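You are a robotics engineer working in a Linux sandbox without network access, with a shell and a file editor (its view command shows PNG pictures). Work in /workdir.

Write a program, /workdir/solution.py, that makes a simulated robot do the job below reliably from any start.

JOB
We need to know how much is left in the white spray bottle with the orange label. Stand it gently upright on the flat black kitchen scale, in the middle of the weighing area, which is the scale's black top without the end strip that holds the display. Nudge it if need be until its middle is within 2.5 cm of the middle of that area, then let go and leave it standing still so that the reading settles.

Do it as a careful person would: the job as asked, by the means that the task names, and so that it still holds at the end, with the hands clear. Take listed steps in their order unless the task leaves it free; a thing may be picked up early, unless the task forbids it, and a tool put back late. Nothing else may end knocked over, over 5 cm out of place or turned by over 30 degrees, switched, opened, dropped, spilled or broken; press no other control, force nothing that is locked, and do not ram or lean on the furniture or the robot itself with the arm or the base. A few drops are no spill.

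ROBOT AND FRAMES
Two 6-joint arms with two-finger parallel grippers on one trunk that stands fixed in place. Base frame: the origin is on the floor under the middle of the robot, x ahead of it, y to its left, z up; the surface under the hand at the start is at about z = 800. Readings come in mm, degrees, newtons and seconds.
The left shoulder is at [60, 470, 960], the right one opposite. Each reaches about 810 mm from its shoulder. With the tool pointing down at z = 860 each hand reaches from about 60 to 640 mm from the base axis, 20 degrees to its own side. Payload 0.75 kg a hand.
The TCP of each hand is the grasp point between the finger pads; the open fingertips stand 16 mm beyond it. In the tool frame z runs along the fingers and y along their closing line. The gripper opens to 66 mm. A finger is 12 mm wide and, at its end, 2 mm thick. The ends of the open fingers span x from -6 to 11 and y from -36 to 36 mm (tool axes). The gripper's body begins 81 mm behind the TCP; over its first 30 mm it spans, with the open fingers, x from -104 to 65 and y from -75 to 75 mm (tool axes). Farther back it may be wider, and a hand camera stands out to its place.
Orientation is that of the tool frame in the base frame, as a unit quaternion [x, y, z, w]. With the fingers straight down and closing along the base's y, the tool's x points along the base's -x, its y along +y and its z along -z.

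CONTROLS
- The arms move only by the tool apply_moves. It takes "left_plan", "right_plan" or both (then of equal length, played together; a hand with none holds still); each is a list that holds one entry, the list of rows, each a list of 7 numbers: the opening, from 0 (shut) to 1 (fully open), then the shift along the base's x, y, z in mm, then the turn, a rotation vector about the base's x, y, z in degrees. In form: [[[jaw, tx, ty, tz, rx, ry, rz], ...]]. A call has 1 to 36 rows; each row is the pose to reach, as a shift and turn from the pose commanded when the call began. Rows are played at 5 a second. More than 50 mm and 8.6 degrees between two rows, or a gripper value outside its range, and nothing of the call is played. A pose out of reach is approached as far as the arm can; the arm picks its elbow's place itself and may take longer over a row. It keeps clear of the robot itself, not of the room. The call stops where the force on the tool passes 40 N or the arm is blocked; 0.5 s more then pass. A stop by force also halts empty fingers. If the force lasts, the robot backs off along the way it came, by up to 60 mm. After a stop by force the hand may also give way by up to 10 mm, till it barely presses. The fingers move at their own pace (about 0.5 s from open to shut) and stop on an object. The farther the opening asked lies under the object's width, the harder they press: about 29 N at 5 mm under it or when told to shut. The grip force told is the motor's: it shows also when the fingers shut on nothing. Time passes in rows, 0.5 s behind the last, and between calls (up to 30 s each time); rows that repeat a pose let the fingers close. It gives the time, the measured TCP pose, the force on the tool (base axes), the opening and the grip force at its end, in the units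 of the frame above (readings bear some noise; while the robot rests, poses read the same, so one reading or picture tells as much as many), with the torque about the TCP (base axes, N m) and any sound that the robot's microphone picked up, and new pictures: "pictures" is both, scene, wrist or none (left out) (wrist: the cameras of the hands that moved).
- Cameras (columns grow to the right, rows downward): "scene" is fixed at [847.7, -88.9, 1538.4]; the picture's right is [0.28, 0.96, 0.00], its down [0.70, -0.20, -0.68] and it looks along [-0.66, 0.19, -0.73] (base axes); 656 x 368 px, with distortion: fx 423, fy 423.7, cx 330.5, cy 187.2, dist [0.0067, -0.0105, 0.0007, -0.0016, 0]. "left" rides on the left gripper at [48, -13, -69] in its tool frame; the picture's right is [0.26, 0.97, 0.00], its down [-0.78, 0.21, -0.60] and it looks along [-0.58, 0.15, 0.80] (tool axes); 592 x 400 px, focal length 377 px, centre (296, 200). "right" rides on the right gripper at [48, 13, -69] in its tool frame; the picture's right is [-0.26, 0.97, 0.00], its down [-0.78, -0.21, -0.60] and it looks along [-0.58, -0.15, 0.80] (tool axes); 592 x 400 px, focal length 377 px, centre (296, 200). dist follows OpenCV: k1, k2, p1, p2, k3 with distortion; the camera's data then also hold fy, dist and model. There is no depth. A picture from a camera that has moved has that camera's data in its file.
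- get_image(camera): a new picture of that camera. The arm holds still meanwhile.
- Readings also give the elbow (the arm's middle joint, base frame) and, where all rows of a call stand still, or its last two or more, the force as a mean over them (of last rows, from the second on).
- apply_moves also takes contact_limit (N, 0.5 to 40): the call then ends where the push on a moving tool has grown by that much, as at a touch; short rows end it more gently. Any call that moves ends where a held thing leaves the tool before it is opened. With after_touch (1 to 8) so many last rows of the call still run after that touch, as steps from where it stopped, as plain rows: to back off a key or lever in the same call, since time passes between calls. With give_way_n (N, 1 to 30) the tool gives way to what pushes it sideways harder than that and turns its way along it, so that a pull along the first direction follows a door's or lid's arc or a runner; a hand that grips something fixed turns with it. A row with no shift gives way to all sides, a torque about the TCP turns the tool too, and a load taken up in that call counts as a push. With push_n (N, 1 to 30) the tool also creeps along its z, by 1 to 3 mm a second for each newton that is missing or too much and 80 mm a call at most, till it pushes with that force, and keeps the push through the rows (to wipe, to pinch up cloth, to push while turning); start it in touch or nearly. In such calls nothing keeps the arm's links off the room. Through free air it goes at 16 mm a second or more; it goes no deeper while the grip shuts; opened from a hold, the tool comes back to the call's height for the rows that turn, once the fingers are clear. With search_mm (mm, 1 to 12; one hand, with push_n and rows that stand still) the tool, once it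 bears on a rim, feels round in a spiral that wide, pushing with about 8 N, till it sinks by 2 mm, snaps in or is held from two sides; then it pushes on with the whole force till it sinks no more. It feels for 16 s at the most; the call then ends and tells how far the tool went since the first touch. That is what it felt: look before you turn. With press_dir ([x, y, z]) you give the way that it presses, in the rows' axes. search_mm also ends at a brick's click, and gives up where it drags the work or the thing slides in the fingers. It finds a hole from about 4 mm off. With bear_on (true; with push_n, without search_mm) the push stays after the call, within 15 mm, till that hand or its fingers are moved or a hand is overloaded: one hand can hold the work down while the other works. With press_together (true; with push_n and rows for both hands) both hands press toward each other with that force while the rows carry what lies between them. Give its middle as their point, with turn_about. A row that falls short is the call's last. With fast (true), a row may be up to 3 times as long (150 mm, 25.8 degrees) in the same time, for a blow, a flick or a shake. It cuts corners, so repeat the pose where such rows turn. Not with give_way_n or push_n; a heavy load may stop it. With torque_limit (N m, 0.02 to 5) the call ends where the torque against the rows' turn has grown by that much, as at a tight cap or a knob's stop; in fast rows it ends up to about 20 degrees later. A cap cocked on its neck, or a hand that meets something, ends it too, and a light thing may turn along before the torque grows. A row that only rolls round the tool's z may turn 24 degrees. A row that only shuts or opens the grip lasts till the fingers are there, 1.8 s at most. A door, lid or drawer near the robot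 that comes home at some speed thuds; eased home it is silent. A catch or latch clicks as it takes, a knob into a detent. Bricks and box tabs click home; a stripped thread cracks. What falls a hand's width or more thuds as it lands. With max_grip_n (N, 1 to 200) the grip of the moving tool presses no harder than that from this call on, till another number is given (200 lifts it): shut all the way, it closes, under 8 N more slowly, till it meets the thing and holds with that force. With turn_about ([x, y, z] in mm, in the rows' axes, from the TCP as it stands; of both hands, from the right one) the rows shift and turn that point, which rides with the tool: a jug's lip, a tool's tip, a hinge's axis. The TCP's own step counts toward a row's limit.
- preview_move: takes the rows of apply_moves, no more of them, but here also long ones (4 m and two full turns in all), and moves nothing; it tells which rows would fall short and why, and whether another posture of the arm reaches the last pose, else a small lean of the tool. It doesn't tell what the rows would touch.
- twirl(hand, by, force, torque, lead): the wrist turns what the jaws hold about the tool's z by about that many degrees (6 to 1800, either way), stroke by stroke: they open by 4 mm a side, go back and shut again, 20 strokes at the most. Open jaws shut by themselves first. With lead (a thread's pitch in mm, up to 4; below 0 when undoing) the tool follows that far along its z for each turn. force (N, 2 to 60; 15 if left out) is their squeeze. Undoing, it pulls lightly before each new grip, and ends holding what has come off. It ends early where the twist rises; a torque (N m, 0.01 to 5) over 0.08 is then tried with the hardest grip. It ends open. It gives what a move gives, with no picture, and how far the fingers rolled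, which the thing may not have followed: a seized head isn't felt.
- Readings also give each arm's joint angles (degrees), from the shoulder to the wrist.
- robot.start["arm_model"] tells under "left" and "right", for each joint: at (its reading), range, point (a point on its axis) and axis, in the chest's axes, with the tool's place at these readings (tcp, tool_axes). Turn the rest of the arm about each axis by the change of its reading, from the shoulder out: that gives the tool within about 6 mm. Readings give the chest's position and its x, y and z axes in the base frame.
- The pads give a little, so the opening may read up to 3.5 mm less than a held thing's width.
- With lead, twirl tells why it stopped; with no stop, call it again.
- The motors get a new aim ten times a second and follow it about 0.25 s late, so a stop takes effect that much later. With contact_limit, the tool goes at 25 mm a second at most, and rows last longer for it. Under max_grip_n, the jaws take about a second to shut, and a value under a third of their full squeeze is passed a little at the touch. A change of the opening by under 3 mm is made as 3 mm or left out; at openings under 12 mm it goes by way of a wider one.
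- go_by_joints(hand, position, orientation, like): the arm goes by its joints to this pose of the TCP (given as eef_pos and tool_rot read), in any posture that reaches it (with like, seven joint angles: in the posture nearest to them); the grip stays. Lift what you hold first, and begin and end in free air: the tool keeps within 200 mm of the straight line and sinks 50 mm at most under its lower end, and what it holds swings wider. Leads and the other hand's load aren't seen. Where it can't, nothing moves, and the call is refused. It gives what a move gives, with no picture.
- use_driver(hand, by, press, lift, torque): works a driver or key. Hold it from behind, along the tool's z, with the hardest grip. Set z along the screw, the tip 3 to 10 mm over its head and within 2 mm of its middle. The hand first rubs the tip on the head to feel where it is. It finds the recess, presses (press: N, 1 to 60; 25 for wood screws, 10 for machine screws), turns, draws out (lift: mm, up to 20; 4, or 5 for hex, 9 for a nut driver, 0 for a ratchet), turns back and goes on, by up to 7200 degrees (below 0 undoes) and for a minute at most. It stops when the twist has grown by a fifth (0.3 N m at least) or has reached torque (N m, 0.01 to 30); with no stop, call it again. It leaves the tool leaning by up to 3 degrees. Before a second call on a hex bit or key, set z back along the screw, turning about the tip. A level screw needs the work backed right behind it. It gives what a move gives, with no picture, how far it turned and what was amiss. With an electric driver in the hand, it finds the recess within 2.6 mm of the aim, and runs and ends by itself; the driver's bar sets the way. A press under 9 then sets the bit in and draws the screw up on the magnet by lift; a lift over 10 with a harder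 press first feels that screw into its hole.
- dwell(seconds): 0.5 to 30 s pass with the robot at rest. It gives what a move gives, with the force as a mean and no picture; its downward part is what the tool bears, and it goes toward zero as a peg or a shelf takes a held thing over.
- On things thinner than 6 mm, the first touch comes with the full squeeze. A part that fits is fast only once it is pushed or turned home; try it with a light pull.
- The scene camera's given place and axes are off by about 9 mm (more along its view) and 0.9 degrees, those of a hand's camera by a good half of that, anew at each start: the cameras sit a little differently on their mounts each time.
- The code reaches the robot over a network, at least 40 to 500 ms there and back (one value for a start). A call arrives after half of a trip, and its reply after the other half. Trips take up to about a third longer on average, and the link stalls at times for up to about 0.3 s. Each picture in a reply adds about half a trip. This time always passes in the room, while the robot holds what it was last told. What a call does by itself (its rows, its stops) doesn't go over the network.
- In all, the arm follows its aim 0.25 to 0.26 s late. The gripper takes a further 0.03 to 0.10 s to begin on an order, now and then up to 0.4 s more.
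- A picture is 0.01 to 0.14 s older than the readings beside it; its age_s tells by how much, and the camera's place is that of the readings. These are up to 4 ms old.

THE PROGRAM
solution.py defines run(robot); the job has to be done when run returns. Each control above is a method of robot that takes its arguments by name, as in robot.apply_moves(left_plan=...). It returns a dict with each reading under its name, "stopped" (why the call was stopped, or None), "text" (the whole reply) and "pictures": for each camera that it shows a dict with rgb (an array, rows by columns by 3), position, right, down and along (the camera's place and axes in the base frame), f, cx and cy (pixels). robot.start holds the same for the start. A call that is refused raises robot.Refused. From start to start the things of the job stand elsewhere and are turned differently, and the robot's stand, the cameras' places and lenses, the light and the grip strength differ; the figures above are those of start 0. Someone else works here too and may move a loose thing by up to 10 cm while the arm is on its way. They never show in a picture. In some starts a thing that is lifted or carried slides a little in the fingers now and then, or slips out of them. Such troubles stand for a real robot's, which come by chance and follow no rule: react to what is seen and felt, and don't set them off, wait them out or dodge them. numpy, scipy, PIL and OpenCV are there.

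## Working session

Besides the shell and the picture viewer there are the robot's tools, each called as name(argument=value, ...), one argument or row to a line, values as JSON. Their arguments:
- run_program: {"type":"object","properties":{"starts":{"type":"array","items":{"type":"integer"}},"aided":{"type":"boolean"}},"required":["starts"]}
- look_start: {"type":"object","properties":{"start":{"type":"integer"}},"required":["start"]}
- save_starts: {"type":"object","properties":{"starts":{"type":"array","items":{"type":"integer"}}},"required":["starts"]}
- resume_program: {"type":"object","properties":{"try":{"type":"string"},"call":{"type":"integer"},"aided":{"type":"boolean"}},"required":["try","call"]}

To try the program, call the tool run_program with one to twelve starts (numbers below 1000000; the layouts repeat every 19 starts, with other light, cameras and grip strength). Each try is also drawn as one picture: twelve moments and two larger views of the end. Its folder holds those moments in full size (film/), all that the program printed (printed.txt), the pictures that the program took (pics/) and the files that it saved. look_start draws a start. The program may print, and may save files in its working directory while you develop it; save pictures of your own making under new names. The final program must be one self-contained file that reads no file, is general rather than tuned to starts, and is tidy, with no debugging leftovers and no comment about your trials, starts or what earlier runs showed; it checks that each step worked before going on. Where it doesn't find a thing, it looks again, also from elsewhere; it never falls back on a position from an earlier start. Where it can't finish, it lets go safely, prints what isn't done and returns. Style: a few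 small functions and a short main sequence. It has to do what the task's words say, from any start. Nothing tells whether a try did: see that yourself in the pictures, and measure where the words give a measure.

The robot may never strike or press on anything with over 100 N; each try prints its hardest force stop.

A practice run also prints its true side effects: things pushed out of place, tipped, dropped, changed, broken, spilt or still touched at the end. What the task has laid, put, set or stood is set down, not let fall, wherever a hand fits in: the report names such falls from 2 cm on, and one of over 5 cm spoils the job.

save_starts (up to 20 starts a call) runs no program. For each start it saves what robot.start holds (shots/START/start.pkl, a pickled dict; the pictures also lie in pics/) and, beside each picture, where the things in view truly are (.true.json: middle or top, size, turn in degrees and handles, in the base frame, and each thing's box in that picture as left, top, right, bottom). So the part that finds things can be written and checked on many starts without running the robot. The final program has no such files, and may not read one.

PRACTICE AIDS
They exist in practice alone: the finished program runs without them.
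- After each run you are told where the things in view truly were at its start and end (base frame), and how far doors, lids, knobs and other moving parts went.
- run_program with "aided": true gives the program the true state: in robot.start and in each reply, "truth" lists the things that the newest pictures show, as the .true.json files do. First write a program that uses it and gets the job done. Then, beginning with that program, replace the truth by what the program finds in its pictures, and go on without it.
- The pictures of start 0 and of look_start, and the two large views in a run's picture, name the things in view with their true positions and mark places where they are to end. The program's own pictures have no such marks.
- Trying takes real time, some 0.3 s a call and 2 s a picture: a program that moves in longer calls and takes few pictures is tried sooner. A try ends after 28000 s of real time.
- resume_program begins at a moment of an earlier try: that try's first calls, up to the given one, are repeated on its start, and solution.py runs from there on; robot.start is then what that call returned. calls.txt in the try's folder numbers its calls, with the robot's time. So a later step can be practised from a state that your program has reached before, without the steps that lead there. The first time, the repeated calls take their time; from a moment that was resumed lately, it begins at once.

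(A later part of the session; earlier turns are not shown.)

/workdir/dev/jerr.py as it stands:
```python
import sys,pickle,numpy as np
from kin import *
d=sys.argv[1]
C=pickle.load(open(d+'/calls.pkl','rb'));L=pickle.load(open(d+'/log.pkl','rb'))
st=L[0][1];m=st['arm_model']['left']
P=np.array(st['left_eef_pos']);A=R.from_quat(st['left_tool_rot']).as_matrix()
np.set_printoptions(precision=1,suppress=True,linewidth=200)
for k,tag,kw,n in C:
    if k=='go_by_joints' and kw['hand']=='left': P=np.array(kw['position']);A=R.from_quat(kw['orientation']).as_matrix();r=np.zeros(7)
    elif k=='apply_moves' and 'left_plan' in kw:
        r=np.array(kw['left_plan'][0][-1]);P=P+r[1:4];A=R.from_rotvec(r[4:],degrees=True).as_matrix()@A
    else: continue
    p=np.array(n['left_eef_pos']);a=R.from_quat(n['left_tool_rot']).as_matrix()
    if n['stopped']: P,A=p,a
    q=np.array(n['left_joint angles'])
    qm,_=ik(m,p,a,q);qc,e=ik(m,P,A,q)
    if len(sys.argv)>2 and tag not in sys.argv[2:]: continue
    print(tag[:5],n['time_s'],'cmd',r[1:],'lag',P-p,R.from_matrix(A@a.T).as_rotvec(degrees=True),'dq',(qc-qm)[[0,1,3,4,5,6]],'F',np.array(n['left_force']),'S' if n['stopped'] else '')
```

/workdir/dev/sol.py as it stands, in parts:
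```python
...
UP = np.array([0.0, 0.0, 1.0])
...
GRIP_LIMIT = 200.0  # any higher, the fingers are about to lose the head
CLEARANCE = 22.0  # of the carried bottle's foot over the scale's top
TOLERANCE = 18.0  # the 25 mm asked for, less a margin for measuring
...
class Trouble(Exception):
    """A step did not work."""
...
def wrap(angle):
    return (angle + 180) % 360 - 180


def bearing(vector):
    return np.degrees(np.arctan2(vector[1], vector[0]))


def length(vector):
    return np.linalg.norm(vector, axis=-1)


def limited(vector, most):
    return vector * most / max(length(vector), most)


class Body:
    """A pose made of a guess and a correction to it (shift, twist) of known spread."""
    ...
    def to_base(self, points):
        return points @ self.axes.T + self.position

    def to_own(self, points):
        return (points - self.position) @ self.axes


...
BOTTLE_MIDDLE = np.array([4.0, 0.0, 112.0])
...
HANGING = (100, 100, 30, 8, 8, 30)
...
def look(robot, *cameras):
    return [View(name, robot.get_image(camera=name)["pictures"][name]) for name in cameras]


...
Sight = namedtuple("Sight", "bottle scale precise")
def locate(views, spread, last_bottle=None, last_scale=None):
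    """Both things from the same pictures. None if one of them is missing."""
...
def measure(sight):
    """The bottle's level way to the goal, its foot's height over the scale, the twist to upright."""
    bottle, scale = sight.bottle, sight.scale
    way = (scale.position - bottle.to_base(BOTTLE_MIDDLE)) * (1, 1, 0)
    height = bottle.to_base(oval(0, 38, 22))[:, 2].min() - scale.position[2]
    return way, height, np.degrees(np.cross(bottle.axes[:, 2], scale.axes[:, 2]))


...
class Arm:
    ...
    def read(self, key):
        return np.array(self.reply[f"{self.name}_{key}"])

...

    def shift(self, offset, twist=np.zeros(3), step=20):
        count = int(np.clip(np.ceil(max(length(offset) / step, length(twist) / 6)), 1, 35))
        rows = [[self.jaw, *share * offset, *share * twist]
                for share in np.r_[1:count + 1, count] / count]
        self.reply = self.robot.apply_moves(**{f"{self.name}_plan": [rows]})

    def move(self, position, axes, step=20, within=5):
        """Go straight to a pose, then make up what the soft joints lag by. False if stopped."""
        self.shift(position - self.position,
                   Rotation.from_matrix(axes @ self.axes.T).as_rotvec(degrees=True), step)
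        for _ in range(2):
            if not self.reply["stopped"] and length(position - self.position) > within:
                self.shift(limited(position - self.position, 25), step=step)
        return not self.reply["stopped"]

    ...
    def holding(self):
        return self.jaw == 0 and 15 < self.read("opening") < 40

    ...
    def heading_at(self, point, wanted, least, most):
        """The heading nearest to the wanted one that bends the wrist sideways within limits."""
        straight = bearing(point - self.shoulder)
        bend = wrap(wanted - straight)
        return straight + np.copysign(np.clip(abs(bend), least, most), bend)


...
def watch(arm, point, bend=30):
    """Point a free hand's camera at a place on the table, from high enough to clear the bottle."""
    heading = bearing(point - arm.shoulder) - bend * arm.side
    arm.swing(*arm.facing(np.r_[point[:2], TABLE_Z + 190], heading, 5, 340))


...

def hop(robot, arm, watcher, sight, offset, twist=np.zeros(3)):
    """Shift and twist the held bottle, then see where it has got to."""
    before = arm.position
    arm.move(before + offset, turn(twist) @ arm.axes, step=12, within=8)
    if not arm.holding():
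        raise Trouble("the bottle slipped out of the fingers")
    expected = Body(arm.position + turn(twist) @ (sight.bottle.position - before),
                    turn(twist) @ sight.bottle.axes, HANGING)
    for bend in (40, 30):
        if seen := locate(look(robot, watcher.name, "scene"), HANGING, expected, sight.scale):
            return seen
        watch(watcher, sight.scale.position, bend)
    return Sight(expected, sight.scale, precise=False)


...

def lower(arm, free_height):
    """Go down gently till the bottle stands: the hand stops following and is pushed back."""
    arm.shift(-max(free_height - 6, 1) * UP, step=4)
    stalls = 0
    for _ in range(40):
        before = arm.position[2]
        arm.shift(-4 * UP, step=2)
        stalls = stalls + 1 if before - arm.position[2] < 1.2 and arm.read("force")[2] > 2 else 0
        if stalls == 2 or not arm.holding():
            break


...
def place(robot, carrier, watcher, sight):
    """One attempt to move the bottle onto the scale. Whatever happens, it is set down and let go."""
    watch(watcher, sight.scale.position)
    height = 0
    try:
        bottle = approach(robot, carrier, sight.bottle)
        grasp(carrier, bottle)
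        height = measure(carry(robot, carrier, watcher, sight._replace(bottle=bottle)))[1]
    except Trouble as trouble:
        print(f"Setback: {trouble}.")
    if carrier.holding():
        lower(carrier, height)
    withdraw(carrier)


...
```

run_program(
  starts=[1,2,11,23,19,16],
  aided=true,
)

```text
start 1: the program crashed; ended at 9 s after 7 calls; force stops 0; side effects: none; picture: runs/010_start1/film.png
truly, at the start (base frame, mm): alcohol spray bottle middle [426.0, 182.0, 912.0], turned -90.0 degrees; kitchen scale pan top [480.0, -50.0, 818.0], turned -90.0 degrees; alcohol spray bottle trigger middle [426.0, 213.0, 980.0], turned to -0.0 degrees (shut 0.0, open 20.0); kitchen scale tare button middle [376.0, -105.0, 819.0], slid to -0.0 (shut 0.0, open 2.0); kitchen scale middle [462.0, -50.0, 809.0], turned -90.0 degrees; dial middle [432.0, -270.0, 848.0], turned to 0.0 degrees (shut 0.0, open 355.0); kitchen timer middle [432.0, -270.0, 817.0], turned -90.0 degrees
truly, at the end (base frame, mm): alcohol spray bottle middle [426.0, 182.0, 912.0], turned -90.0 degrees; kitchen scale pan top [480.0, -50.0, 818.0], turned -90.0 degrees; alcohol spray bottle trigger middle [426.0, 213.0, 980.0], turned to -0.0 degrees (shut 0.0, open 20.0); dial middle [432.0, -270.0, 848.0], turned to 0.0 degrees (shut 0.0, open 355.0); kitchen timer middle [432.0, -270.0, 817.0], turned -90.0 degrees; egg middle [640.0, 407.0, 834.0], turned -167.0 degrees
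truly, parts that move: alcohol spray bottle trigger turns from 0 (shut) to 20 (open) degrees: -0 at the start, -0 to -0 on the way, -0 at the end; kitchen scale tare button slides from 0 (shut) to 2 (open) mm: -0 at the start, -0 to -0 on the way, -0 at the end; dial turns from 0 (shut) to 355 (open) degrees: 0 at the start, 0 to 0 on the way, 0 at the end
Traceback (most recent call last):
  File "solution.py", line 660, in run
    try: _run(_Spy(robot))
         ~~~~^^^^^^^^^^^^^
  File "solution.py", line 596, in run
    sight = survey(robot, arms)
  File "solution.py", line 671, in survey
    s = _survey(robot, arms); _N['s'] += 1
  File "solution.py", line 452, in survey
    sight = locate(look(robot, "scene", "left", "right"), STANDING)
  File "solution.py", line 657, in locate
    _p('   SEEN', _tag(), w[:2], float(h), u[:2], s.together, *o)
                                                  ^^^^^^^^^^
AttributeError: 'Sight' object has no attribute 'together'

start 2: the program crashed; ended at 11 s after 7 calls; force stops 0; side effects: none; picture: runs/010_start2/film.png
truly, at the start (base frame, mm): alcohol spray bottle middle [358.0, 243.0, 912.0], turned -90.0 degrees; kitchen scale pan top [492.0, -50.0, 818.0], turned -90.0 degrees; alcohol spray bottle trigger middle [358.0, 274.0, 980.0], turned to -0.0 degrees (shut 0.0, open 20.0); kitchen scale tare button middle [388.0, -105.0, 819.0], slid to -0.0 (shut 0.0, open 2.0); kitchen scale middle [474.0, -50.0, 809.0], turned -90.0 degrees; dial middle [444.0, -270.0, 848.0], turned to 0.0 degrees (shut 0.0, open 355.0); kitchen timer middle [444.0, -270.0, 817.0], turned -90.0 degrees; egg middle [653.0, 407.0, 834.0], turned -167.0 degrees
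truly, at the end (base frame, mm): alcohol spray bottle middle [358.0, 243.0, 912.0], turned -90.0 degrees; kitchen scale pan top [492.0, -50.0, 818.0], turned -90.0 degrees; alcohol spray bottle trigger middle [358.0, 274.0, 980.0], turned to -0.0 degrees (shut 0.0, open 20.0); dial middle [444.0, -270.0, 848.0], turned to 0.0 degrees (shut 0.0, open 355.0); kitchen timer middle [444.0, -270.0, 817.0], turned -90.0 degrees
truly, parts that move: alcohol spray bottle trigger turns from 0 (shut) to 20 (open) degrees: -0 at the start, -0 to -0 on the way, -0 at the end; kitchen scale tare button slides from 0 (shut) to 2 (open) mm: -0 at the start, -0 to -0 on the way, -0 at the end; dial turns from 0 (shut) to 355 (open) degrees: 0 at the start, 0 to 0 on the way, 0 at the end
Traceback (most recent call last):
  File "solution.py", line 660, in run
    try: _run(_Spy(robot))
         ~~~~^^^^^^^^^^^^^
  File "solution.py", line 596, in run
    sight = survey(robot, arms)
  File "solution.py", line 671, in survey
    s = _survey(robot, arms); _N['s'] += 1
  File "solution.py", line 452, in survey
    sight = locate(look(robot, "scene", "left", "right"), STANDING)
  File "solution.py", line 657, in locate
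    _p('   SEEN', _tag(), w[:2], float(h), u[:2], s.together, *o)
                                                  ^^^^^^^^^^
AttributeError: 'Sight' object has no attribute 'together'

start 11: the program crashed; ended at 10 s after 7 calls; force stops 0; side effects: none; picture: runs/010_start11/film.png
truly, at the start (base frame, mm): alcohol spray bottle middle [385.0, 116.0, 912.0], turned -90.0 degrees; kitchen scale pan top [388.0, -89.0, 818.0], turned -90.0 degrees; alcohol spray bottle trigger middle [385.0, 147.0, 980.0], turned to -0.0 degrees (shut 0.0, open 20.0); kitchen scale tare button middle [284.0, -144.0, 819.0], slid to -0.0 (shut 0.0, open 2.0); kitchen scale middle [370.0, -89.0, 809.0], turned -90.0 degrees; dial middle [340.0, -309.0, 848.0], turned to 0.0 degrees (shut 0.0, open 355.0); kitchen timer middle [340.0, -309.0, 817.0], turned -90.0 degrees; egg middle [549.0, 369.0, 834.0], turned -167.0 degrees; large foam sheet middle [699.0, 59.0, 807.0], turned -90.0 degrees
truly, at the end (base frame, mm): alcohol spray bottle middle [385.0, 116.0, 912.0], turned -90.0 degrees; kitchen scale pan top [388.0, -89.0, 818.0], turned -90.0 degrees; alcohol spray bottle trigger middle [385.0, 147.0, 980.0], turned to -0.0 degrees (shut 0.0, open 20.0); dial middle [340.0, -309.0, 848.0], turned to 0.0 degrees (shut 0.0, open 355.0); kitchen timer middle [340.0, -309.0, 817.0], turned -90.0 degrees; egg middle [549.0, 369.0, 834.0], turned -167.0 degrees
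truly, parts that move: alcohol spray bottle trigger turns from 0 (shut) to 20 (open) degrees: -0 at the start, -0 to -0 on the way, -0 at the end; kitchen scale tare button slides from 0 (shut) to 2 (open) mm: -0 at the start, -0 to -0 on the way, -0 at the end; dial turns from 0 (shut) to 355 (open) degrees: 0 at the start, 0 to 0 on the way, 0 at the end
Traceback (most recent call last):
  File "solution.py", line 660, in run
    try: _run(_Spy(robot))
         ~~~~^^^^^^^^^^^^^
  File "solution.py", line 596, in run
    sight = survey(robot, arms)
  File "solution.py", line 671, in survey
    s = _survey(robot, arms); _N['s'] += 1
  File "solution.py", line 452, in survey
    sight = locate(look(robot, "scene", "left", "right"), STANDING)
  File "solution.py", line 657, in locate
    _p('   SEEN', _tag(), w[:2], float(h), u[:2], s.together, *o)
                                                  ^^^^^^^^^^
AttributeError: 'Sight' object has no attribute 'together'

start 23: the program crashed; ended at 9 s after 7 calls; force stops 0; side effects: none; picture: runs/010_start23/film.png
truly, at the start (base frame, mm): alcohol spray bottle middle [294.0, 16.0, 912.0], turned -90.0 degrees; kitchen scale pan top [431.0, -150.0, 818.0], turned -90.0 degrees; alcohol spray bottle trigger middle [294.0, 47.0, 980.0], turned to -0.0 degrees (shut 0.0, open 20.0); kitchen scale tare button middle [327.0, -205.0, 819.0], slid to -0.0 (shut 0.0, open 2.0); kitchen scale middle [413.0, -150.0, 809.0], turned -90.0 degrees; dial middle [383.0, -370.0, 848.0], turned to 0.0 degrees (shut 0.0, open 355.0); kitchen timer middle [383.0, -370.0, 817.0], turned -90.0 degrees
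truly, at the end (base frame, mm): alcohol spray bottle middle [294.0, 16.0, 912.0], turned -90.0 degrees; kitchen scale pan top [431.0, -150.0, 818.0], turned -90.0 degrees; dial middle [383.0, -370.0, 848.0], turned to 0.0 degrees (shut 0.0, open 355.0); kitchen timer middle [383.0, -370.0, 817.0], turned -90.0 degrees; alcohol spray bottle trigger middle [294.0, 47.0, 980.0], turned to -0.0 degrees (shut 0.0, open 20.0); egg middle [591.0, 307.0, 834.0], turned -167.0 degrees; kitchen scale tare button middle [327.0, -205.0, 819.0], slid to -0.0 (shut 0.0, open 2.0); egg cup middle [440.0, 620.0, 831.0], turned -90.0 degrees
truly, parts that move: alcohol spray bottle trigger turns from 0 (shut) to 20 (open) degrees: -0 at the start, -0 to -0 on the way, -0 at the end; kitchen scale tare button slides from 0 (shut) to 2 (open) mm: -0 at the start, -0 to -0 on the way, -0 at the end; dial turns from 0 (shut) to 355 (open) degrees: 0 at the start, 0 to 0 on the way, 0 at the end
Traceback (most recent call last):
  File "solution.py", line 660, in run
    try: _run(_Spy(robot))
         ~~~~^^^^^^^^^^^^^
  File "solution.py", line 596, in run
    sight = survey(robot, arms)
  File "solution.py", line 671, in survey
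    s = _survey(robot, arms); _N['s'] += 1
  File "solution.py", line 452, in survey
    sight = locate(look(robot, "scene", "left", "right"), STANDING)
  File "solution.py", line 657, in locate
    _p('   SEEN', _tag(), w[:2], float(h), u[:2], s.together, *o)
                                                  ^^^^^^^^^^
AttributeError: 'Sight' object has no attribute 'together'

start 19: the program crashed; ended at 11 s after 7 calls; force stops 0; side effects: none; picture: runs/010_start19/film.png
truly, at the start (base frame, mm): alcohol spray bottle middle [330.0, 220.0, 912.0], turned -90.0 degrees; kitchen scale pan top [422.0, -100.0, 818.0], turned -90.0 degrees; alcohol spray bottle trigger middle [330.0, 251.0, 980.0], turned to -0.0 degrees (shut 0.0, open 20.0); kitchen scale tare button middle [318.0, -155.0, 819.0], slid to -0.0 (shut 0.0, open 2.0); kitchen scale middle [404.0, -100.0, 809.0], turned -90.0 degrees; dial middle [374.0, -320.0, 848.0], turned to 0.0 degrees (shut 0.0, open 355.0); kitchen timer middle [374.0, -320.0, 817.0], turned -90.0 degrees
truly, at the end (base frame, mm): alcohol spray bottle middle [330.0, 220.0, 912.0], turned -90.0 degrees; kitchen scale pan top [422.0, -100.0, 818.0], turned -90.0 degrees; alcohol spray bottle trigger middle [330.0, 251.0, 980.0], turned to -0.0 degrees (shut 0.0, open 20.0); dial middle [374.0, -320.0, 848.0], turned to 0.0 degrees (shut 0.0, open 355.0); kitchen timer middle [374.0, -320.0, 817.0], turned -90.0 degrees; egg middle [582.0, 357.0, 834.0], turned -167.0 degrees; kitchen scale tare button middle [318.0, -155.0, 819.0], slid to -0.0 (shut 0.0, open 2.0)
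truly, parts that move: alcohol spray bottle trigger turns from 0 (shut) to 20 (open) degrees: -0 at the start, -0 to -0 on the way, -0 at the end; kitchen scale tare button slides from 0 (shut) to 2 (open) mm: -0 at the start, -0 to -0 on the way, -0 at the end; dial turns from 0 (shut) to 355 (open) degrees: 0 at the start, 0 to 0 on the way, 0 at the end
Traceback (most recent call last):
  File "solution.py", line 660, in run
    try: _run(_Spy(robot))
         ~~~~^^^^^^^^^^^^^
  File "solution.py", line 596, in run
    sight = survey(robot, arms)
  File "solution.py", line 671, in survey
    s = _survey(robot, arms); _N['s'] += 1
  File "solution.py", line 452, in survey
    sight = locate(look(robot, "scene", "left", "right"), STANDING)
  File "solution.py", line 657, in locate
    _p('   SEEN', _tag(), w[:2], float(h), u[:2], s.together, *o)
                                                  ^^^^^^^^^^
AttributeError: 'Sight' object has no attribute 'together'

start 16: the program crashed; ended at 12 s after 7 calls; force stops 0; side effects: none; picture: runs/010_start16/film.png
truly, at the start (base frame, mm): alcohol spray bottle middle [420.0, 85.0, 912.0], turned -90.0 degrees; kitchen scale pan top [509.0, -100.0, 818.0], turned -90.0 degrees; alcohol spray bottle trigger middle [420.0, 116.0, 980.0], turned to -0.0 degrees (shut 0.0, open 20.0); kitchen scale tare button middle [405.0, -155.0, 819.0], slid to -0.0 (shut 0.0, open 2.0); dial middle [461.0, -320.0, 848.0], turned to 0.0 degrees (shut 0.0, open 355.0); kitchen scale middle [491.0, -100.0, 809.0], turned -90.0 degrees; kitchen timer middle [461.0, -320.0, 817.0], turned -90.0 degrees
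truly, at the end (base frame, mm): alcohol spray bottle middle [420.0, 85.0, 912.0], turned -90.0 degrees; kitchen scale pan top [509.0, -100.0, 818.0], turned -90.0 degrees; alcohol spray bottle trigger middle [420.0, 116.0, 980.0], turned to -0.0 degrees (shut 0.0, open 20.0); dial middle [461.0, -320.0, 848.0], turned to 0.0 degrees (shut 0.0, open 355.0); kitchen timer middle [461.0, -320.0, 817.0], turned -90.0 degrees; kitchen scale tare button middle [405.0, -155.0, 819.0], slid to -0.0 (shut 0.0, open 2.0)
truly, parts that move: alcohol spray bottle trigger turns from 0 (shut) to 20 (open) degrees: -0 at the start, -0 to -0 on the way, -0 at the end; kitchen scale tare button slides from 0 (shut) to 2 (open) mm: -0 at the start, -0 to -0 on the way, -0 at the end; dial turns from 0 (shut) to 355 (open) degrees: 0 at the start, 0 to 0 on the way, 0 at the end
Traceback (most recent call last):
  File "solution.py", line 660, in run
    try: _run(_Spy(robot))
         ~~~~^^^^^^^^^^^^^
  File "solution.py", line 596, in run
    sight = survey(robot, arms)
  File "solution.py", line 671, in survey
    s = _survey(robot, arms); _N['s'] += 1
  File "solution.py", line 452, in survey
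    sight = locate(look(robot, "scene", "left", "right"), STANDING)
  File "solution.py", line 657, in locate
    _p('   SEEN', _tag(), w[:2], float(h), u[:2], s.together, *o)
                                                  ^^^^^^^^^^
AttributeError: 'Sight' object has no attribute 'together'
```

```bash
cd /workdir && python dev/rep.py 010
```

```text
1 Fmax 24 open [] grip [] [] foot [] rel None END [-54. 232.] t0
2 Fmax 20 open [] grip [] [] foot [] rel None END [-134.  293.] t0
11 Fmax 20 open [] grip [] [] foot [] rel None END [ -3. 205.] t0
16 Fmax 20 open [] grip [] [] foot [] rel None END [-89. 185.] t0
19 Fmax 20 open [] grip [] [] foot [] rel None END [-92. 320.] t0
23 Fmax 22 open [] grip [] [] foot [] rel None END [-137.  166.] t0
```

```bash
cd /workdir && sed -i 's/s.together/s.precise/' dev/wrap.py solution.py && tail -1 solution.py > dev/modes.py
```

```text
(no output)
```

run_program(
  starts=[19],
  aided=true,
)

```text
start 19: the program ran to its end; ended at 142 s after 104 calls; force stops 2, the hardest at 40 N; side effects: none; picture: runs/011_start19/film.png
truly, at the start (base frame, mm): alcohol spray bottle middle [330.0, 220.0, 912.0], turned -90.0 degrees; kitchen scale pan top [422.0, -100.0, 818.0], turned -90.0 degrees; alcohol spray bottle trigger middle [330.0, 251.0, 980.0], turned to -0.0 degrees (shut 0.0, open 20.0); kitchen scale tare button middle [318.0, -155.0, 819.0], slid to -0.0 (shut 0.0, open 2.0); kitchen scale middle [404.0, -100.0, 809.0], turned -90.0 degrees; dial middle [374.0, -320.0, 848.0], turned to 0.0 degrees (shut 0.0, open 355.0); kitchen timer middle [374.0, -320.0, 817.0], turned -90.0 degrees
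truly, at the end (base frame, mm): alcohol spray bottle middle [420.0, -91.0, 930.0], turned -81.0 degrees; alcohol spray bottle trigger middle [415.0, -61.0, 998.0], turned to -0.0 degrees (shut 0.0, open 20.0); dial middle [374.0, -320.0, 848.0], turned to 0.0 degrees (shut 0.0, open 355.0); kitchen timer middle [374.0, -320.0, 817.0], turned -90.0 degrees; kitchen scale middle [404.0, -100.0, 809.0], turned -90.0 degrees; kitchen scale tare button middle [318.0, -155.0, 819.0], slid to -0.0 (shut 0.0, open 2.0)
truly, parts that move: alcohol spray bottle trigger turns from 0 (shut) to 20 (open) degrees: -0 at the start, -0 to -0 on the way, -0 at the end; kitchen scale tare button slides from 0 (shut) to 2 (open) mm: -0 at the start, -0 to -0 on the way, -0 at the end; dial turns from 0 (shut) to 355 (open) degrees: 0 at the start, 0 to 0 on the way, 0 at the end
Done: the bottle stands 5 mm from the middle.
```

```bash
cd /workdir && python dev/rep.py 011
```

```text
19 Fmax 33 open [27, 29] grip [130] 138 foot [36 53 38 29 34 34 35 37 18 17 18 27 18 17 17 27 26 24 19 17 28 25] rel (817, 4, 4.9) STOP carry 103.6 STOP carry 112.5 STOP carry 121.5 [MOVED withdraw 130.7: [-5  5 -1  0  0  0]] END [-2.  9.] t0
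```

```bash
cd /workdir && grep -v near runs/011_start19/long.txt | awk '/SEEN survey/{n++} n>=2' | sed 's/stopped in row.*measured one/STOP/' | cut -c1-150 | grep -v approach
```

```text
   SEEN survey [-29.1 -9.1] 0.3 [0.2 0.8] True ERR [0.6 -0.0] 0.3 0.9
place r 80.4 [415.9 -357.5 1200.3] F [12.9 -2.3 2.4] o 65.9 [-15 -7 0 106 85 90 83]  B [451 -87 930] -80.0 0 818.0
grasp l 92.5 [436.4 -104.5 951.8] F [-13.0 17.2 4.1] o 65.9 [47 45 0 75 118 40 50]  B [451 -87 930] -80.0 0 818.0
grasp l 93.9 [436.4 -105.3 951.5] F [-11.2 14.4 3.4] o 49.8 [47 46 0 75 118 40 50]  B [451 -87 930] -80.0 0 818.0
grasp l 95.2 [436.5 -105.5 951.4] F [-7.4 8.1 2.4] o 35.8 [48 46 0 75 118 39 50]  B [451 -87 930] -80.0 0 818.0
grasp l 96.5 [436.7 -105.8 951.5] F [-5.8 6.9 5.2] o 27.0 [48 46 0 75 119 39 49]  B [451 -88 930] -80.0 0 818.0
carry l 98.1 [436.9 -105.5 951.5] F [-1.4 2.2 -10.3] o 27.0 [48 45 0 74 114 38 54]  B [451 -88 931] -80.0 0 818.0
carry l 99.6 [437.4 -105.8 952.2] F [2.5 -0.5 -18.7] o 27.0 [48 45 0 73 110 36 60]  B [450 -88 932] -80.0 3 817.0
carry l 101.1 [438.4 -108.2 954.7] F [14.1 -15.2 -26.3] o 27.0 [48 45 0 72 106 35 65]  B [450 -89 934] -80.0 4 818.0
   SEEN carry [-27.1 -6.5] 2.7 [-3.5 -2.8] True ERR [1.6 0.5] 1.7 0.4
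carry l 103.6 [439.9 -110.1 962.9] F [-0.2 -0.7 -0.8] o 27.0 [48 44 0 71 106 35 65] STOP B [452 -92 942] -80.0 3 827.0
   SEEN carry [-29.3 -4.7] 10.1 [-3.0 -1.5] True ERR [1.4 -0.7] 1.1 0.3
carry l 106.1 [414.9 -112.6 952.8] F [15.0 -18.8 -8.2] o 27.0 [50 42 0 77 115 34 55]  B [428 -95 931] -79.0 2 818.0
carry l 107.5 [408.1 -114.7 953.5] F [11.5 -13.0 -17.7] o 27.0 [51 42 0 77 112 33 60]  B [420 -97 932] -79.0 4 817.0
carry l 108.9 [407.3 -115.3 954.5] F [7.6 -9.1 -23.5] o 27.0 [51 41 0 76 107 32 65]  B [418 -97 933] -80.0 5 817.0
   SEEN carry [4.6 0.9] 0.4 [-4.0 -3.9] True ERR [1.3 -0.0] 1.4 0.6
carry l 111.2 [410.2 -117.2 963.2] F [12.3 -16.3 -25.5] o 27.0 [51 41 0 76 109 32 62]  B [422 -99 942] -79.0 3 827.0
carry l 112.5 [409.5 -116.8 962.5] F [0.9 0.0 0.5] o 27.0 [51 41 0 76 108 32 63] STOP B [421 -99 941] -80.0 3 826.0
   SEEN carry [1.8 3.1] 8.7 [-3.2 -2.3] True ERR [1.5 0.2] 1.7 1.0
carry l 114.9 [410.6 -114.6 960.4] F [8.1 -12.8 -6.2] o 27.0 [50 41 0 77 111 33 60]  B [423 -97 939] -80.0 2 824.0
carry l 116.3 [409.6 -112.7 956.1] F [10.1 -12.7 -15.5] o 27.0 [50 41 0 77 108 33 63]  B [421 -94 935] -80.0 4 819.0
carry l 117.6 [410.4 -112.6 955.2] F [4.6 -6.8 -21.6] o 27.0 [50 41 0 76 104 32 68]  B [421 -94 934] -80.0 6 817.0
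   SEEN carry [2.2 -2.6] 0.6 [-5.0 -3.9] True ERR [1.9 -0.5] 0.6 0.4
carry l 120.0 [412.9 -114.2 964.2] F [12.3 -14.8 -23.9] o 27.0 [50 41 0 76 107 32 64]  B [425 -96 943] -80.0 3 828.0
carry l 121.5 [411.8 -113.8 962.2] F [-0.4 0.4 -1.0] o 27.0 [50 41 0 76 105 32 66] STOP B [423 -95 941] -80.0 4 825.0
   SEEN carry [0.1 -0.9] 7.9 [-3.9 -3.0] True ERR [1.8 0.2] 0.9 0.9
lower l 123.9 [411.7 -113.4 961.0] F [2.6 -2.6 0.6] o 27.0 [50 41 0 76 105 32 66]  B [423 -95 940] -80.0 4 824.0
lower l 125.3 [412.0 -113.4 958.4] F [3.2 -2.7 1.6] o 27.0 [50 41 0 76 106 32 65]  B [423 -95 937] -80.0 4 821.0
lower l 126.6 [412.4 -113.4 954.4] F [1.7 -3.0 0.5] o 27.0 [50 42 0 76 107 32 64]  B [424 -95 933] -80.0 4 817.0
lower l 127.9 [412.7 -113.6 953.9] F [1.5 -2.0 2.4] o 27.0 [50 42 0 76 108 32 63]  B [424 -95 932] -80.0 4 817.0
lower l 129.3 [413.0 -113.8 953.7] F [-0.7 0.9 4.9] o 27.0 [50 42 0 76 109 32 62]  B [425 -96 932] -80.0 4 817.0
withdraw l 130.7 [412.5 -114.1 953.5] F [2.8 -3.6 2.8] o 34.0 [50 42 0 76 109 32 62]  B [420 -91 930] -81.0 0 818.0
withdraw l 132.0 [412.7 -114.0 953.4] F [3.4 -6.2 4.0] o 65.9 [50 42 0 76 110 32 61]  B [420 -91 930] -81.0 0 818.0
withdraw l 134.9 [399.8 -20.1 995.5] F [11.4 -14.6 -5.2] o 65.9 [44 25 0 98 107 39 61]  B [420 -91 930] -81.0 0 818.0
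withdraw l 137.8 [392.7 29.4 1200.9] F [-12.3 10.5 -12.6] o 65.9 [41 14 0 61 39 64 137]  B [420 -91 930] -81.0 0 818.0
   SEEN survey [1.9 -4.3] 1.3 [-0.2 0.9] True ERR [0.5 0.7] 1.3 0.9
```

run_program(
  starts=[1,2,11,23,16],
  aided=true,
)

```text
start 1: the program ran to its end; ended at 96 s after 82 calls; force stops 0; side effects: none; picture: runs/012_start1/film.png
truly, at the start (base frame, mm): alcohol spray bottle middle [426.0, 182.0, 912.0], turned -90.0 degrees; kitchen scale pan top [480.0, -50.0, 818.0], turned -90.0 degrees; alcohol spray bottle trigger middle [426.0, 213.0, 980.0], turned to -0.0 degrees (shut 0.0, open 20.0); kitchen scale tare button middle [376.0, -105.0, 819.0], slid to -0.0 (shut 0.0, open 2.0); kitchen scale middle [462.0, -50.0, 809.0], turned -90.0 degrees; dial middle [432.0, -270.0, 848.0], turned to 0.0 degrees (shut 0.0, open 355.0); kitchen timer middle [432.0, -270.0, 817.0], turned -90.0 degrees
truly, at the end (base frame, mm): alcohol spray bottle middle [478.0, -50.0, 930.0], turned -80.0 degrees; alcohol spray bottle trigger middle [473.0, -20.0, 998.0], turned to -0.0 degrees (shut 0.0, open 20.0); dial middle [432.0, -270.0, 848.0], turned to 0.0 degrees (shut 0.0, open 355.0); kitchen timer middle [432.0, -270.0, 817.0], turned -90.0 degrees; kitchen scale middle [462.0, -50.0, 809.0], turned -90.0 degrees; kitchen scale tare button middle [376.0, -105.0, 819.0], slid to -0.0 (shut 0.0, open 2.0)
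truly, parts that move: alcohol spray bottle trigger turns from 0 (shut) to 20 (open) degrees: -0 at the start, -0 to -0 on the way, -0 at the end; kitchen scale tare button slides from 0 (shut) to 2 (open) mm: -0 at the start, -0 to -0 on the way, -0 at the end; dial turns from 0 (shut) to 355 (open) degrees: 0 at the start, 0 to 0 on the way, 0 at the end
Setback: the bottle is not where it was seen before.
Done: the bottle stands 6 mm from the middle.

start 2: the program ran to its end; ended at 76 s after 51 calls; force stops 0; side effects: none; picture: runs/012_start2/film.png
truly, at the start (base frame, mm): alcohol spray bottle middle [358.0, 243.0, 912.0], turned -90.0 degrees; kitchen scale pan top [492.0, -50.0, 818.0], turned -90.0 degrees; alcohol spray bottle trigger middle [358.0, 274.0, 980.0], turned to -0.0 degrees (shut 0.0, open 20.0); kitchen scale tare button middle [388.0, -105.0, 819.0], slid to -0.0 (shut 0.0, open 2.0); kitchen scale middle [474.0, -50.0, 809.0], turned -90.0 degrees; dial middle [444.0, -270.0, 848.0], turned to 0.0 degrees (shut 0.0, open 355.0); kitchen timer middle [444.0, -270.0, 817.0], turned -90.0 degrees; egg middle [653.0, 407.0, 834.0], turned -167.0 degrees
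truly, at the end (base frame, mm): alcohol spray bottle middle [493.0, -48.0, 930.0], turned -74.0 degrees; kitchen scale pan top [492.0, -50.0, 818.0], turned -90.0 degrees; alcohol spray bottle trigger middle [484.0, -19.0, 998.0], turned to -0.0 degrees (shut 0.0, open 20.0); dial middle [444.0, -270.0, 848.0], turned to 0.0 degrees (shut 0.0, open 355.0); kitchen timer middle [444.0, -270.0, 817.0], turned -90.0 degrees; kitchen scale middle [474.0, -50.0, 809.0], turned -90.0 degrees; kitchen scale tare button middle [388.0, -105.0, 819.0], slid to -0.0 (shut 0.0, open 2.0)
truly, parts that move: alcohol spray bottle trigger turns from 0 (shut) to 20 (open) degrees: -0 at the start, -0 to -0 on the way, -0 at the end; kitchen scale tare button slides from 0 (shut) to 2 (open) mm: -0 at the start, -0 to -0 on the way, -0 at the end; dial turns from 0 (shut) to 355 (open) degrees: 0 at the start, 0 to 0 on the way, 0 at the end
Done: the bottle stands 4 mm from the middle.

start 11: the program ran to its end; ended at 117 s after 87 calls; force stops 0; side effects: none; picture: runs/012_start11/film.png
truly, at the start (base frame, mm): alcohol spray bottle middle [385.0, 116.0, 912.0], turned -90.0 degrees; kitchen scale pan top [388.0, -89.0, 818.0], turned -90.0 degrees; alcohol spray bottle trigger middle [385.0, 147.0, 980.0], turned to -0.0 degrees (shut 0.0, open 20.0); kitchen scale tare button middle [284.0, -144.0, 819.0], slid to -0.0 (shut 0.0, open 2.0); kitchen scale middle [370.0, -89.0, 809.0], turned -90.0 degrees; dial middle [340.0, -309.0, 848.0], turned to 0.0 degrees (shut 0.0, open 355.0); kitchen timer middle [340.0, -309.0, 817.0], turned -90.0 degrees; egg middle [549.0, 369.0, 834.0], turned -167.0 degrees; large foam sheet middle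 [699.0, 59.0, 807.0], turned -90.0 degrees
truly, at the end (base frame, mm): alcohol spray bottle middle [400.0, -84.0, 930.0], turned -110.0 degrees; alcohol spray bottle trigger middle [411.0, -55.0, 998.0], turned to -0.0 degrees (shut 0.0, open 20.0); dial middle [340.0, -309.0, 848.0], turned to 0.0 degrees (shut 0.0, open 355.0); kitchen timer middle [340.0, -309.0, 817.0], turned -90.0 degrees; kitchen scale tare button middle [284.0, -144.0, 819.0], slid to -0.0 (shut 0.0, open 2.0); kitchen scale middle [370.0, -89.0, 809.0], turned -90.0 degrees; egg middle [549.0, 369.0, 834.0], turned -167.0 degrees
truly, parts that move: alcohol spray bottle trigger turns from 0 (shut) to 20 (open) degrees: -0 at the start, -0 to -0 on the way, -0 at the end; kitchen scale tare button slides from 0 (shut) to 2 (open) mm: -0 at the start, -0 to -0 on the way, -0 at the end; dial turns from 0 (shut) to 355 (open) degrees: 0 at the start, 0 to 0 on the way, 0 at the end
Done: the bottle stands 12 mm from the middle.

start 23: the program ran to its end; ended at 68 s after 51 calls; force stops 0; side effects: none; picture: runs/012_start23/film.png
truly, at the start (base frame, mm): alcohol spray bottle middle [294.0, 16.0, 912.0], turned -90.0 degrees; kitchen scale pan top [431.0, -150.0, 818.0], turned -90.0 degrees; alcohol spray bottle trigger middle [294.0, 47.0, 980.0], turned to -0.0 degrees (shut 0.0, open 20.0); kitchen scale tare button middle [327.0, -205.0, 819.0], slid to -0.0 (shut 0.0, open 2.0); kitchen scale middle [413.0, -150.0, 809.0], turned -90.0 degrees; dial middle [383.0, -370.0, 848.0], turned to 0.0 degrees (shut 0.0, open 355.0); kitchen timer middle [383.0, -370.0, 817.0], turned -90.0 degrees
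truly, at the end (base frame, mm): alcohol spray bottle middle [434.0, -141.0, 930.0], turned -115.0 degrees; kitchen scale pan top [431.0, -150.0, 818.0], turned -90.0 degrees; alcohol spray bottle trigger middle [447.0, -113.0, 998.0], turned to -0.0 degrees (shut 0.0, open 20.0); dial middle [383.0, -370.0, 848.0], turned to 0.0 degrees (shut 0.0, open 355.0); kitchen scale tare button middle [327.0, -205.0, 819.0], slid to -0.0 (shut 0.0, open 2.0); kitchen timer middle [383.0, -370.0, 817.0], turned -90.0 degrees; kitchen scale middle [413.0, -150.0, 809.0], turned -90.0 degrees; egg middle [591.0, 307.0, 834.0], turned -167.0 degrees
truly, parts that move: alcohol spray bottle trigger turns from 0 (shut) to 20 (open) degrees: -0 at the start, -0 to -0 on the way, -0 at the end; kitchen scale tare button slides from 0 (shut) to 2 (open) mm: -0 at the start, -0 to -0 on the way, -0 at the end; dial turns from 0 (shut) to 355 (open) degrees: 0 at the start, 0 to 0 on the way, 0 at the end
Done: the bottle stands 4 mm from the middle.

start 16: the program ran to its end; ended at 156 s after 112 calls; force stops 6, the hardest at 40 N; side effects: none; picture: runs/012_start16/film.png
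truly, at the start (base frame, mm): alcohol spray bottle middle [420.0, 85.0, 912.0], turned -90.0 degrees; kitchen scale pan top [509.0, -100.0, 818.0], turned -90.0 degrees; alcohol spray bottle trigger middle [420.0, 116.0, 980.0], turned to -0.0 degrees (shut 0.0, open 20.0); kitchen scale tare button middle [405.0, -155.0, 819.0], slid to -0.0 (shut 0.0, open 2.0); dial middle [461.0, -320.0, 848.0], turned to 0.0 degrees (shut 0.0, open 355.0); kitchen scale middle [491.0, -100.0, 809.0], turned -90.0 degrees; kitchen timer middle [461.0, -320.0, 817.0], turned -90.0 degrees
truly, at the end (base frame, mm): alcohol spray bottle middle [513.0, -97.0, 930.0], turned -113.0 degrees; alcohol spray bottle trigger middle [525.0, -69.0, 998.0], turned to -0.0 degrees (shut 0.0, open 20.0); dial middle [461.0, -320.0, 848.0], turned to 0.0 degrees (shut 0.0, open 355.0); kitchen scale tare button middle [405.0, -155.0, 819.0], slid to -0.0 (shut 0.0, open 2.0); kitchen timer middle [461.0, -320.0, 817.0], turned -90.0 degrees; kitchen scale middle [491.0, -100.0, 809.0], turned -90.0 degrees; egg middle [670.0, 357.0, 834.0], turned -167.0 degrees
truly, parts that move: alcohol spray bottle trigger turns from 0 (shut) to 20 (open) degrees: -0 at the start, -0 to -0 on the way, -0 at the end; kitchen scale tare button slides from 0 (shut) to 2 (open) mm: -0 at the start, -0 to -0 on the way, -0 at the end; dial turns from 0 (shut) to 355 (open) degrees: 0 at the start, 0 to 0 on the way, 0 at the end
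Setback: the bottle did not come to hang over the middle of the scale.
Done: the bottle stands 6 mm from the middle.
```

```bash
cd /workdir && python dev/rep.py 012
```

```text
1 Fmax 27 open [24] grip [153] 154 foot [12 31 35 21 22 21 28 38 18 18 20 31 44 20 19 19 22 59 61 43 39] rel (817, 2, 4.8) [MOVED withdraw 86.3: [ 2 -6  0  0  0  0]] END [-2.  0.] t0
2 Fmax 22 open [25, 26] grip [143] 147 foot [24 40 36 25 32 30 27 36] rel (818, 1, 3.1) END [1. 2.] t0
11 Fmax 22 open [28] grip [126] 150 foot [30 54 43 28 29 30 33 17 29 39 49 61 50] rel (818, 2, 8.2) END [12.  5.] t0
16 Fmax 38 open [30, 31] grip [159] 167 foot [0 10 18 30 27 26 25 24 33 34 27 30 30 32 11 16 17 21 28 25 28 33 12 14 33 11 16 33 53 49 50 49] rel (817, 2, 6.3) STOP carry 47.6 STOP carry 63.2 STOP carry 73.2 STOP carry 82.2 STOP carry 90.7 STOP carry 98.3 END [4. 3.] t0
23 Fmax 22 open [27] grip [143] 143 foot [12 35 50 47 43 44] rel (818, 2, 10.3) END [3. 9.] t0
```

```bash
cd /workdir && grep -v near runs/012_start1/long.txt | awk '/SEEN survey/{n++} n>=2' | cut -c1-150 | grep -E "carry|SEEN" | sed 's/ o 2[0-9.]* \[[-0-9 ]*\]//' ; cd dev; python jerr.py ../runs/012_start1 carry | cut -c1-170 | sed 's/lag.*dq/dq/' | sed -n 5,21p
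```

```text
   SEEN survey [54.3 -228.9] -12.3 [-0.4 1.0] True ERR [0.3 -0.9] 5.7 1.0
carry l 48.1 [432.6 181.5 964.6] F [10.3 -2.4 -16.9]  B [421 184 926] -90.0 3 812.0
carry l 49.2 [433.7 181.3 985.1] F [-0.2 0.3 -16.7]  B [422 184 946] -90.0 3 831.0
   SEEN carry [54.1 -227.5] 23.8 [-3.1 -1.8] True ERR [-3.9 2.5] 10.8 0.5
carry l 51.7 [448.0 114.2 986.3] F [-12.9 8.0 -0.6]  B [438 115 948] -86.0 1 835.0
carry l 52.8 [450.0 113.8 972.2] F [-7.5 3.4 1.2]  B [439 114 934] -86.0 1 821.0
   SEEN carry [37.8 -158.0] 11.0 [-0.9 1.8] True ERR [-1.9 2.0] 8.0 1.0
carry l 54.3 [450.7 113.8 972.9] F [-8.0 4.3 -6.2]  B [439 114 935] -86.0 1 822.0
carry l 55.3 [450.7 112.7 972.3] F [5.2 -1.2 -16.2]  B [438 113 934] -86.0 2 821.0
carry l 56.2 [449.7 112.9 980.6] F [0.9 -0.2 -17.0]  B [437 113 942] -86.0 2 828.0
   SEEN carry [40.7 -157.2] 18.2 [-1.1 -1.4] True ERR [-2.0 1.8] 8.2 -0.2
carry l 58.7 [465.5 48.3 990.6] F [-11.7 9.3 -0.6]  B [454 47 952] -83.0 2 838.0
carry l 59.9 [467.8 46.4 969.2] F [-11.1 7.7 0.5]  B [456 45 931] -82.0 1 818.0
   SEEN carry [22.5 -88.4] 7.1 [-0.1 2.2] True ERR [-0.9 2.6] 7.1 1.2
carry l 61.5 [468.4 45.4 968.8] F [-3.8 3.1 -10.8]  B [455 44 931] -82.0 1 818.0
carry l 62.6 [468.0 45.6 972.0] F [0.5 -0.4 -16.9]  B [454 45 934] -83.0 2 820.0
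carry l 63.8 [468.7 45.0 984.0] F [0.9 0.8 -17.3]  B [455 45 945] -83.0 2 831.0
   SEEN carry [23.9 -88.2] 19.8 [-1.5 -1.1] True ERR [-0.6 2.8] 6.8 -0.1
carry l 66.2 [485.0 -18.4 997.0] F [-15.1 13.3 -1.6]  B [473 -21 958] -80.0 2 844.0
carry l 67.6 [488.1 -21.9 971.5] F [-13.5 11.9 0.6]  B [476 -24 933] -80.0 2 820.0
   SEEN carry [2.6 -19.8] 5.4 [0.4 1.7] True ERR [-0.7 2.3] 3.4 -0.2
carry l 69.2 [488.6 -23.2 970.2] F [-4.9 5.5 -9.3]  B [475 -25 932] -80.0 1 819.0
carry l 70.4 [488.6 -23.2 971.7] F [1.1 -0.8 -16.9]  B [474 -24 933] -80.0 2 819.0
carry l 71.6 [488.7 -23.8 975.4] F [7.0 -4.9 -22.2]  B [474 -24 937] -80.0 3 822.0
   SEEN carry [4.3 -20.4] 6.4 [-2.3 -2.4] True ERR [-1.0 1.6] 2.4 0.3
carry l 73.4 [493.7 -42.5 1011.9] F [-3.6 4.4 -11.3]  B [481 -44 973] -80.0 1 859.0
carry l 74.5 [493.2 -42.9 1015.3] F [5.6 -4.1 -0.7]  B [481 -46 976] -80.0 3 861.0
carry l 75.9 [491.2 -43.1 997.0] F [0.6 -0.1 1.6]  B [479 -46 958] -80.0 3 843.0
   SEEN carry [-0.5 2.8] 28.7 [1.9 2.4] True ERR [-0.8 2.9] 3.7 0.0
carry l 77.3 [489.4 -42.9 991.3] F [3.1 -3.2 -3.8]  B [477 -45 953] -80.0 2 839.0
   SEEN carry [2.2 1.3] 23.4 [0.8 1.0] True ERR [-0.1 2.4] 2.4 -0.7
   SEEN survey [3.7 5.0] 1.8 [-0.1 1.5] True ERR [2.4 1.1] 1.8 1.5
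carry 54.3 cmd [ 0.   0.  11.  -0.5  1.1  0. ] dq [-0.  -1.9 -0.9  0.4  0.4  0.7] F [-8.   4.3 -6.2] 
carry 55.3 cmd [-0.7  0.  10.3  0.   0.   0. ] dq [-0.1 -3.3 -1.  -0.1  0.3  0.7] F [  5.2  -1.2 -16.2] 
carry 56.2 cmd [-0.7  1.1 10.9  0.   0.   0. ] dq [-0.2 -3.5 -1.   0.1  0.3  0.6] F [  0.9  -0.2 -17. ] 
carry 58.7 cmd [ 17.1 -67.4 -10.2  -0.7  -0.8   3.2] dq [ 0.  -0.8 -1.1  0.8  0.4 -0.2] F [-11.7   9.3  -0.6] 
carry 59.9 cmd [  1.3  -2.8 -20.2   0.    0.    0. ] dq [ 0.1 -0.7 -1.1  0.9  1.  -0.3] F [-11.1   7.7   0.5] 
carry 61.5 cmd [ 0.   0.  14.9 -0.1  1.3 -0. ] dq [ 0.1 -2.6 -1.1  0.4  0.3  0.5] F [ -3.8   3.1 -10.8] 
carry 62.6 cmd [-0.6  1.  15.3  0.   0.   0. ] dq [ 0.  -3.6 -1.1  0.7  0.5  0. ] F [  0.5  -0.4 -16.9] 
carry 63.8 cmd [-0.2  0.8 12.1  0.   0.   0. ] dq [-0.  -3.8 -0.9  0.7  0.4 -0. ] F [  0.9   0.8 -17.3] 
carry 66.2 cmd [ 18.  -67.1 -12.1  -0.9  -0.7   2.2] dq [ 0.2 -0.7 -1.5  1.   0.2 -0. ] F [-15.1  13.3  -1.6] 
carry 67.6 cmd [  1.7  -3.6 -24.7   0.    0.    0. ] dq [ 0.2 -0.8 -1.2  1.1  1.  -0.3] F [-13.5  11.9   0.6] 
carry 69.2 cmd [ 0.   0.  16.6  0.2  1.  -0. ] dq [ 0.1 -2.7 -1.2  0.1  0.3  0.6] F [-4.9  5.5 -9.3] 
carry 70.4 cmd [-0.5  1.3 17.9  0.   0.   0. ] dq [ 0.1 -4.2 -1.3  0.   0.1  0.7] F [  1.1  -0.8 -16.9] 
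carry 71.6 cmd [-0.5  1.3 16.4  0.   0.   0. ] dq [-0.1 -5.3 -1.3 -0.2  0.1  0.9] F [  7.   -4.9 -22.2] 
carry 73.4 cmd [  3.5 -19.6  15.6  -1.4  -1.4   0. ] dq [ 0.1 -3.2 -1.2  0.8  0.4 -0.3] F [ -3.6   4.4 -11.3] 
carry 74.5 cmd [ -1.5  -0.9 -20.9   0.    0.    0. ] dq [ 0.2 -1.6 -0.1  1.2  0.9 -0.7] F [ 5.6 -4.1 -0.7] 
carry 75.9 cmd [ -1.   -0.5 -24.3   0.    0.    0. ] dq [ 0.1 -1.1 -0.1  1.1  0.9 -0.7] F [ 0.6 -0.1  1.6] 
carry 77.3 cmd [ 0.3  2.2  0.   1.1  1.4 -0. ] dq [-0.1 -1.8 -0.2  0.1  0.3  0.6] F [ 3.1 -3.2 -3.8] 
```

```bash
cd /workdir && python - <<'E'
s=open('dev/sol.py').read()
def rep(a,b):
    global s
    assert s.count(a)==1,a
    s=s.replace(a,b)
def block(a,b,new):
    global s
    i=s.index(a);j=s.index(b,i) if b else len(s)
    s=s[:i]+new+s[j:]
rep("CLEARANCE = 22.0","CLEARANCE = 26.0")
block("def hop(","def lower(",'''def hop(arm, sight):
    """Take the held bottle one stride toward the goal, keeping it clear and upright."""
    way, height, upright = measure(sight)
    heading = bearing(arm.axes[:, 2])
    final = arm.heading_at(sight.scale.position, heading, 20, 25)
    twist = limited(0.6 * upright, 5) + wrap(final - heading) * min(1, 100 / length(way)) * UP
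    lever = arm.position[2] - sight.bottle.to_base(BOTTLE_MIDDLE)[2]
    climb = np.clip(height, CLEARANCE, CLEARANCE + 8) - height
    if way @ limited(arm.position - arm.shoulder, 1) > 20:
        # The pull left over from lifting would raise the hand by about 1 mm/N as it reaches out.
        climb += min(arm.read("force")[2] + 3, 0)
    offset = limited(way, 70) + climb * UP + np.cross(np.radians(twist), lever * UP)
    arm.shift(offset, twist, step=12)


def follow(robot, watcher, bottle, scale):
    """See where the held bottle has got to, moving the watching hand if it is hidden."""
    for bend in (40, 30):
        if sight := locate(look(robot, watcher.name, "scene"), HANGING, bottle, scale):
            return sight
        watch(watcher, scale.position, bend)
    return Sight(bottle, scale, precise=False)


def carry(robot, arm, watcher, sight):
    """Lift the bottle and bring it over the goal, looking after each hop. Returns its height."""
    near_misses = 0
    for _ in range(18):
        way, height, upright = measure(sight)
        if sight.precise and length(way) < 8 + 4 * near_misses and length(upright) < 2.5 + near_misses:
            return height
        near_misses += length(way) < TOLERANCE
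        if sight.bottle.to_own(arm.position)[2] > GRIP_LIMIT and length(way) > 160:
            raise Trouble("the bottle slid too far in the fingers")
        position, axes = arm.position, arm.axes
        if height < (0.6 if length(way) > 40 else 0.2) * CLEARANCE:
            arm.move(position + (CLEARANCE - height) * UP, axes, step=12)
        else:
            hop(arm, sight)
        if not arm.holding():
            raise Trouble("the bottle slipped out of the fingers")
        turned = arm.axes @ axes.T
        expected = Body(arm.position + turned @ (sight.bottle.position - position),
                        turned @ sight.bottle.axes, HANGING)
        sight = follow(robot, watcher, expected, sight.scale)
    raise Trouble("the bottle did not come to hang over the middle of the scale")


''')
rep("height = measure(carry(robot, carrier, watcher, sight._replace(bottle=bottle)))[1]","height = carry(robot, carrier, watcher, Sight(bottle, sight.scale, precise=False))")
rep("step=20, within=5):","step=20):"); rep("> within:","> 5:")
open('dev/sol.py','w').write(s)
E
cat dev/sol.py dev/wrap.py > solution.py; python -c "import ast;ast.parse(open('solution.py').read())"; python -m pyflakes dev/sol.py 2>/dev/null
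```

```text
(no output)
```

run_program(
  starts=[1],
  aided=true,
)

```text
start 1: the program ran to its end; ended at 57 s after 47 calls; force stops 0; side effects: none; picture: runs/013_start1/film.png
truly, at the start (base frame, mm): alcohol spray bottle middle [426.0, 182.0, 912.0], turned -90.0 degrees; kitchen scale pan top [480.0, -50.0, 818.0], turned -90.0 degrees; alcohol spray bottle trigger middle [426.0, 213.0, 980.0], turned to -0.0 degrees (shut 0.0, open 20.0); kitchen scale tare button middle [376.0, -105.0, 819.0], slid to -0.0 (shut 0.0, open 2.0); kitchen scale middle [462.0, -50.0, 809.0], turned -90.0 degrees; dial middle [432.0, -270.0, 848.0], turned to 0.0 degrees (shut 0.0, open 355.0); kitchen timer middle [432.0, -270.0, 817.0], turned -90.0 degrees
truly, at the end (base frame, mm): alcohol spray bottle middle [480.0, -47.0, 930.0], turned -79.0 degrees; alcohol spray bottle trigger middle [475.0, -17.0, 998.0], turned to -0.0 degrees (shut 0.0, open 20.0); dial middle [432.0, -270.0, 848.0], turned to 0.0 degrees (shut 0.0, open 355.0); kitchen timer middle [432.0, -270.0, 817.0], turned -90.0 degrees; kitchen scale middle [462.0, -50.0, 809.0], turned -90.0 degrees; kitchen scale tare button middle [376.0, -105.0, 819.0], slid to -0.0 (shut 0.0, open 2.0)
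truly, parts that move: alcohol spray bottle trigger turns from 0 (shut) to 20 (open) degrees: -0 at the start, -0 to -0 on the way, -0 at the end; kitchen scale tare button slides from 0 (shut) to 2 (open) mm: -0 at the start, -0 to -0 on the way, -0 at the end; dial turns from 0 (shut) to 355 (open) degrees: 0 at the start, 0 to 0 on the way, 0 at the end
Done: the bottle stands 2 mm from the middle.
```

```bash
cd /workdir && python dev/rep.py 013
```

```text
1 Fmax 24 open [24] grip [151] 153 foot [12 34 39 36 34 40] rel (818, 1, 5.0) END [0. 3.] t0
```

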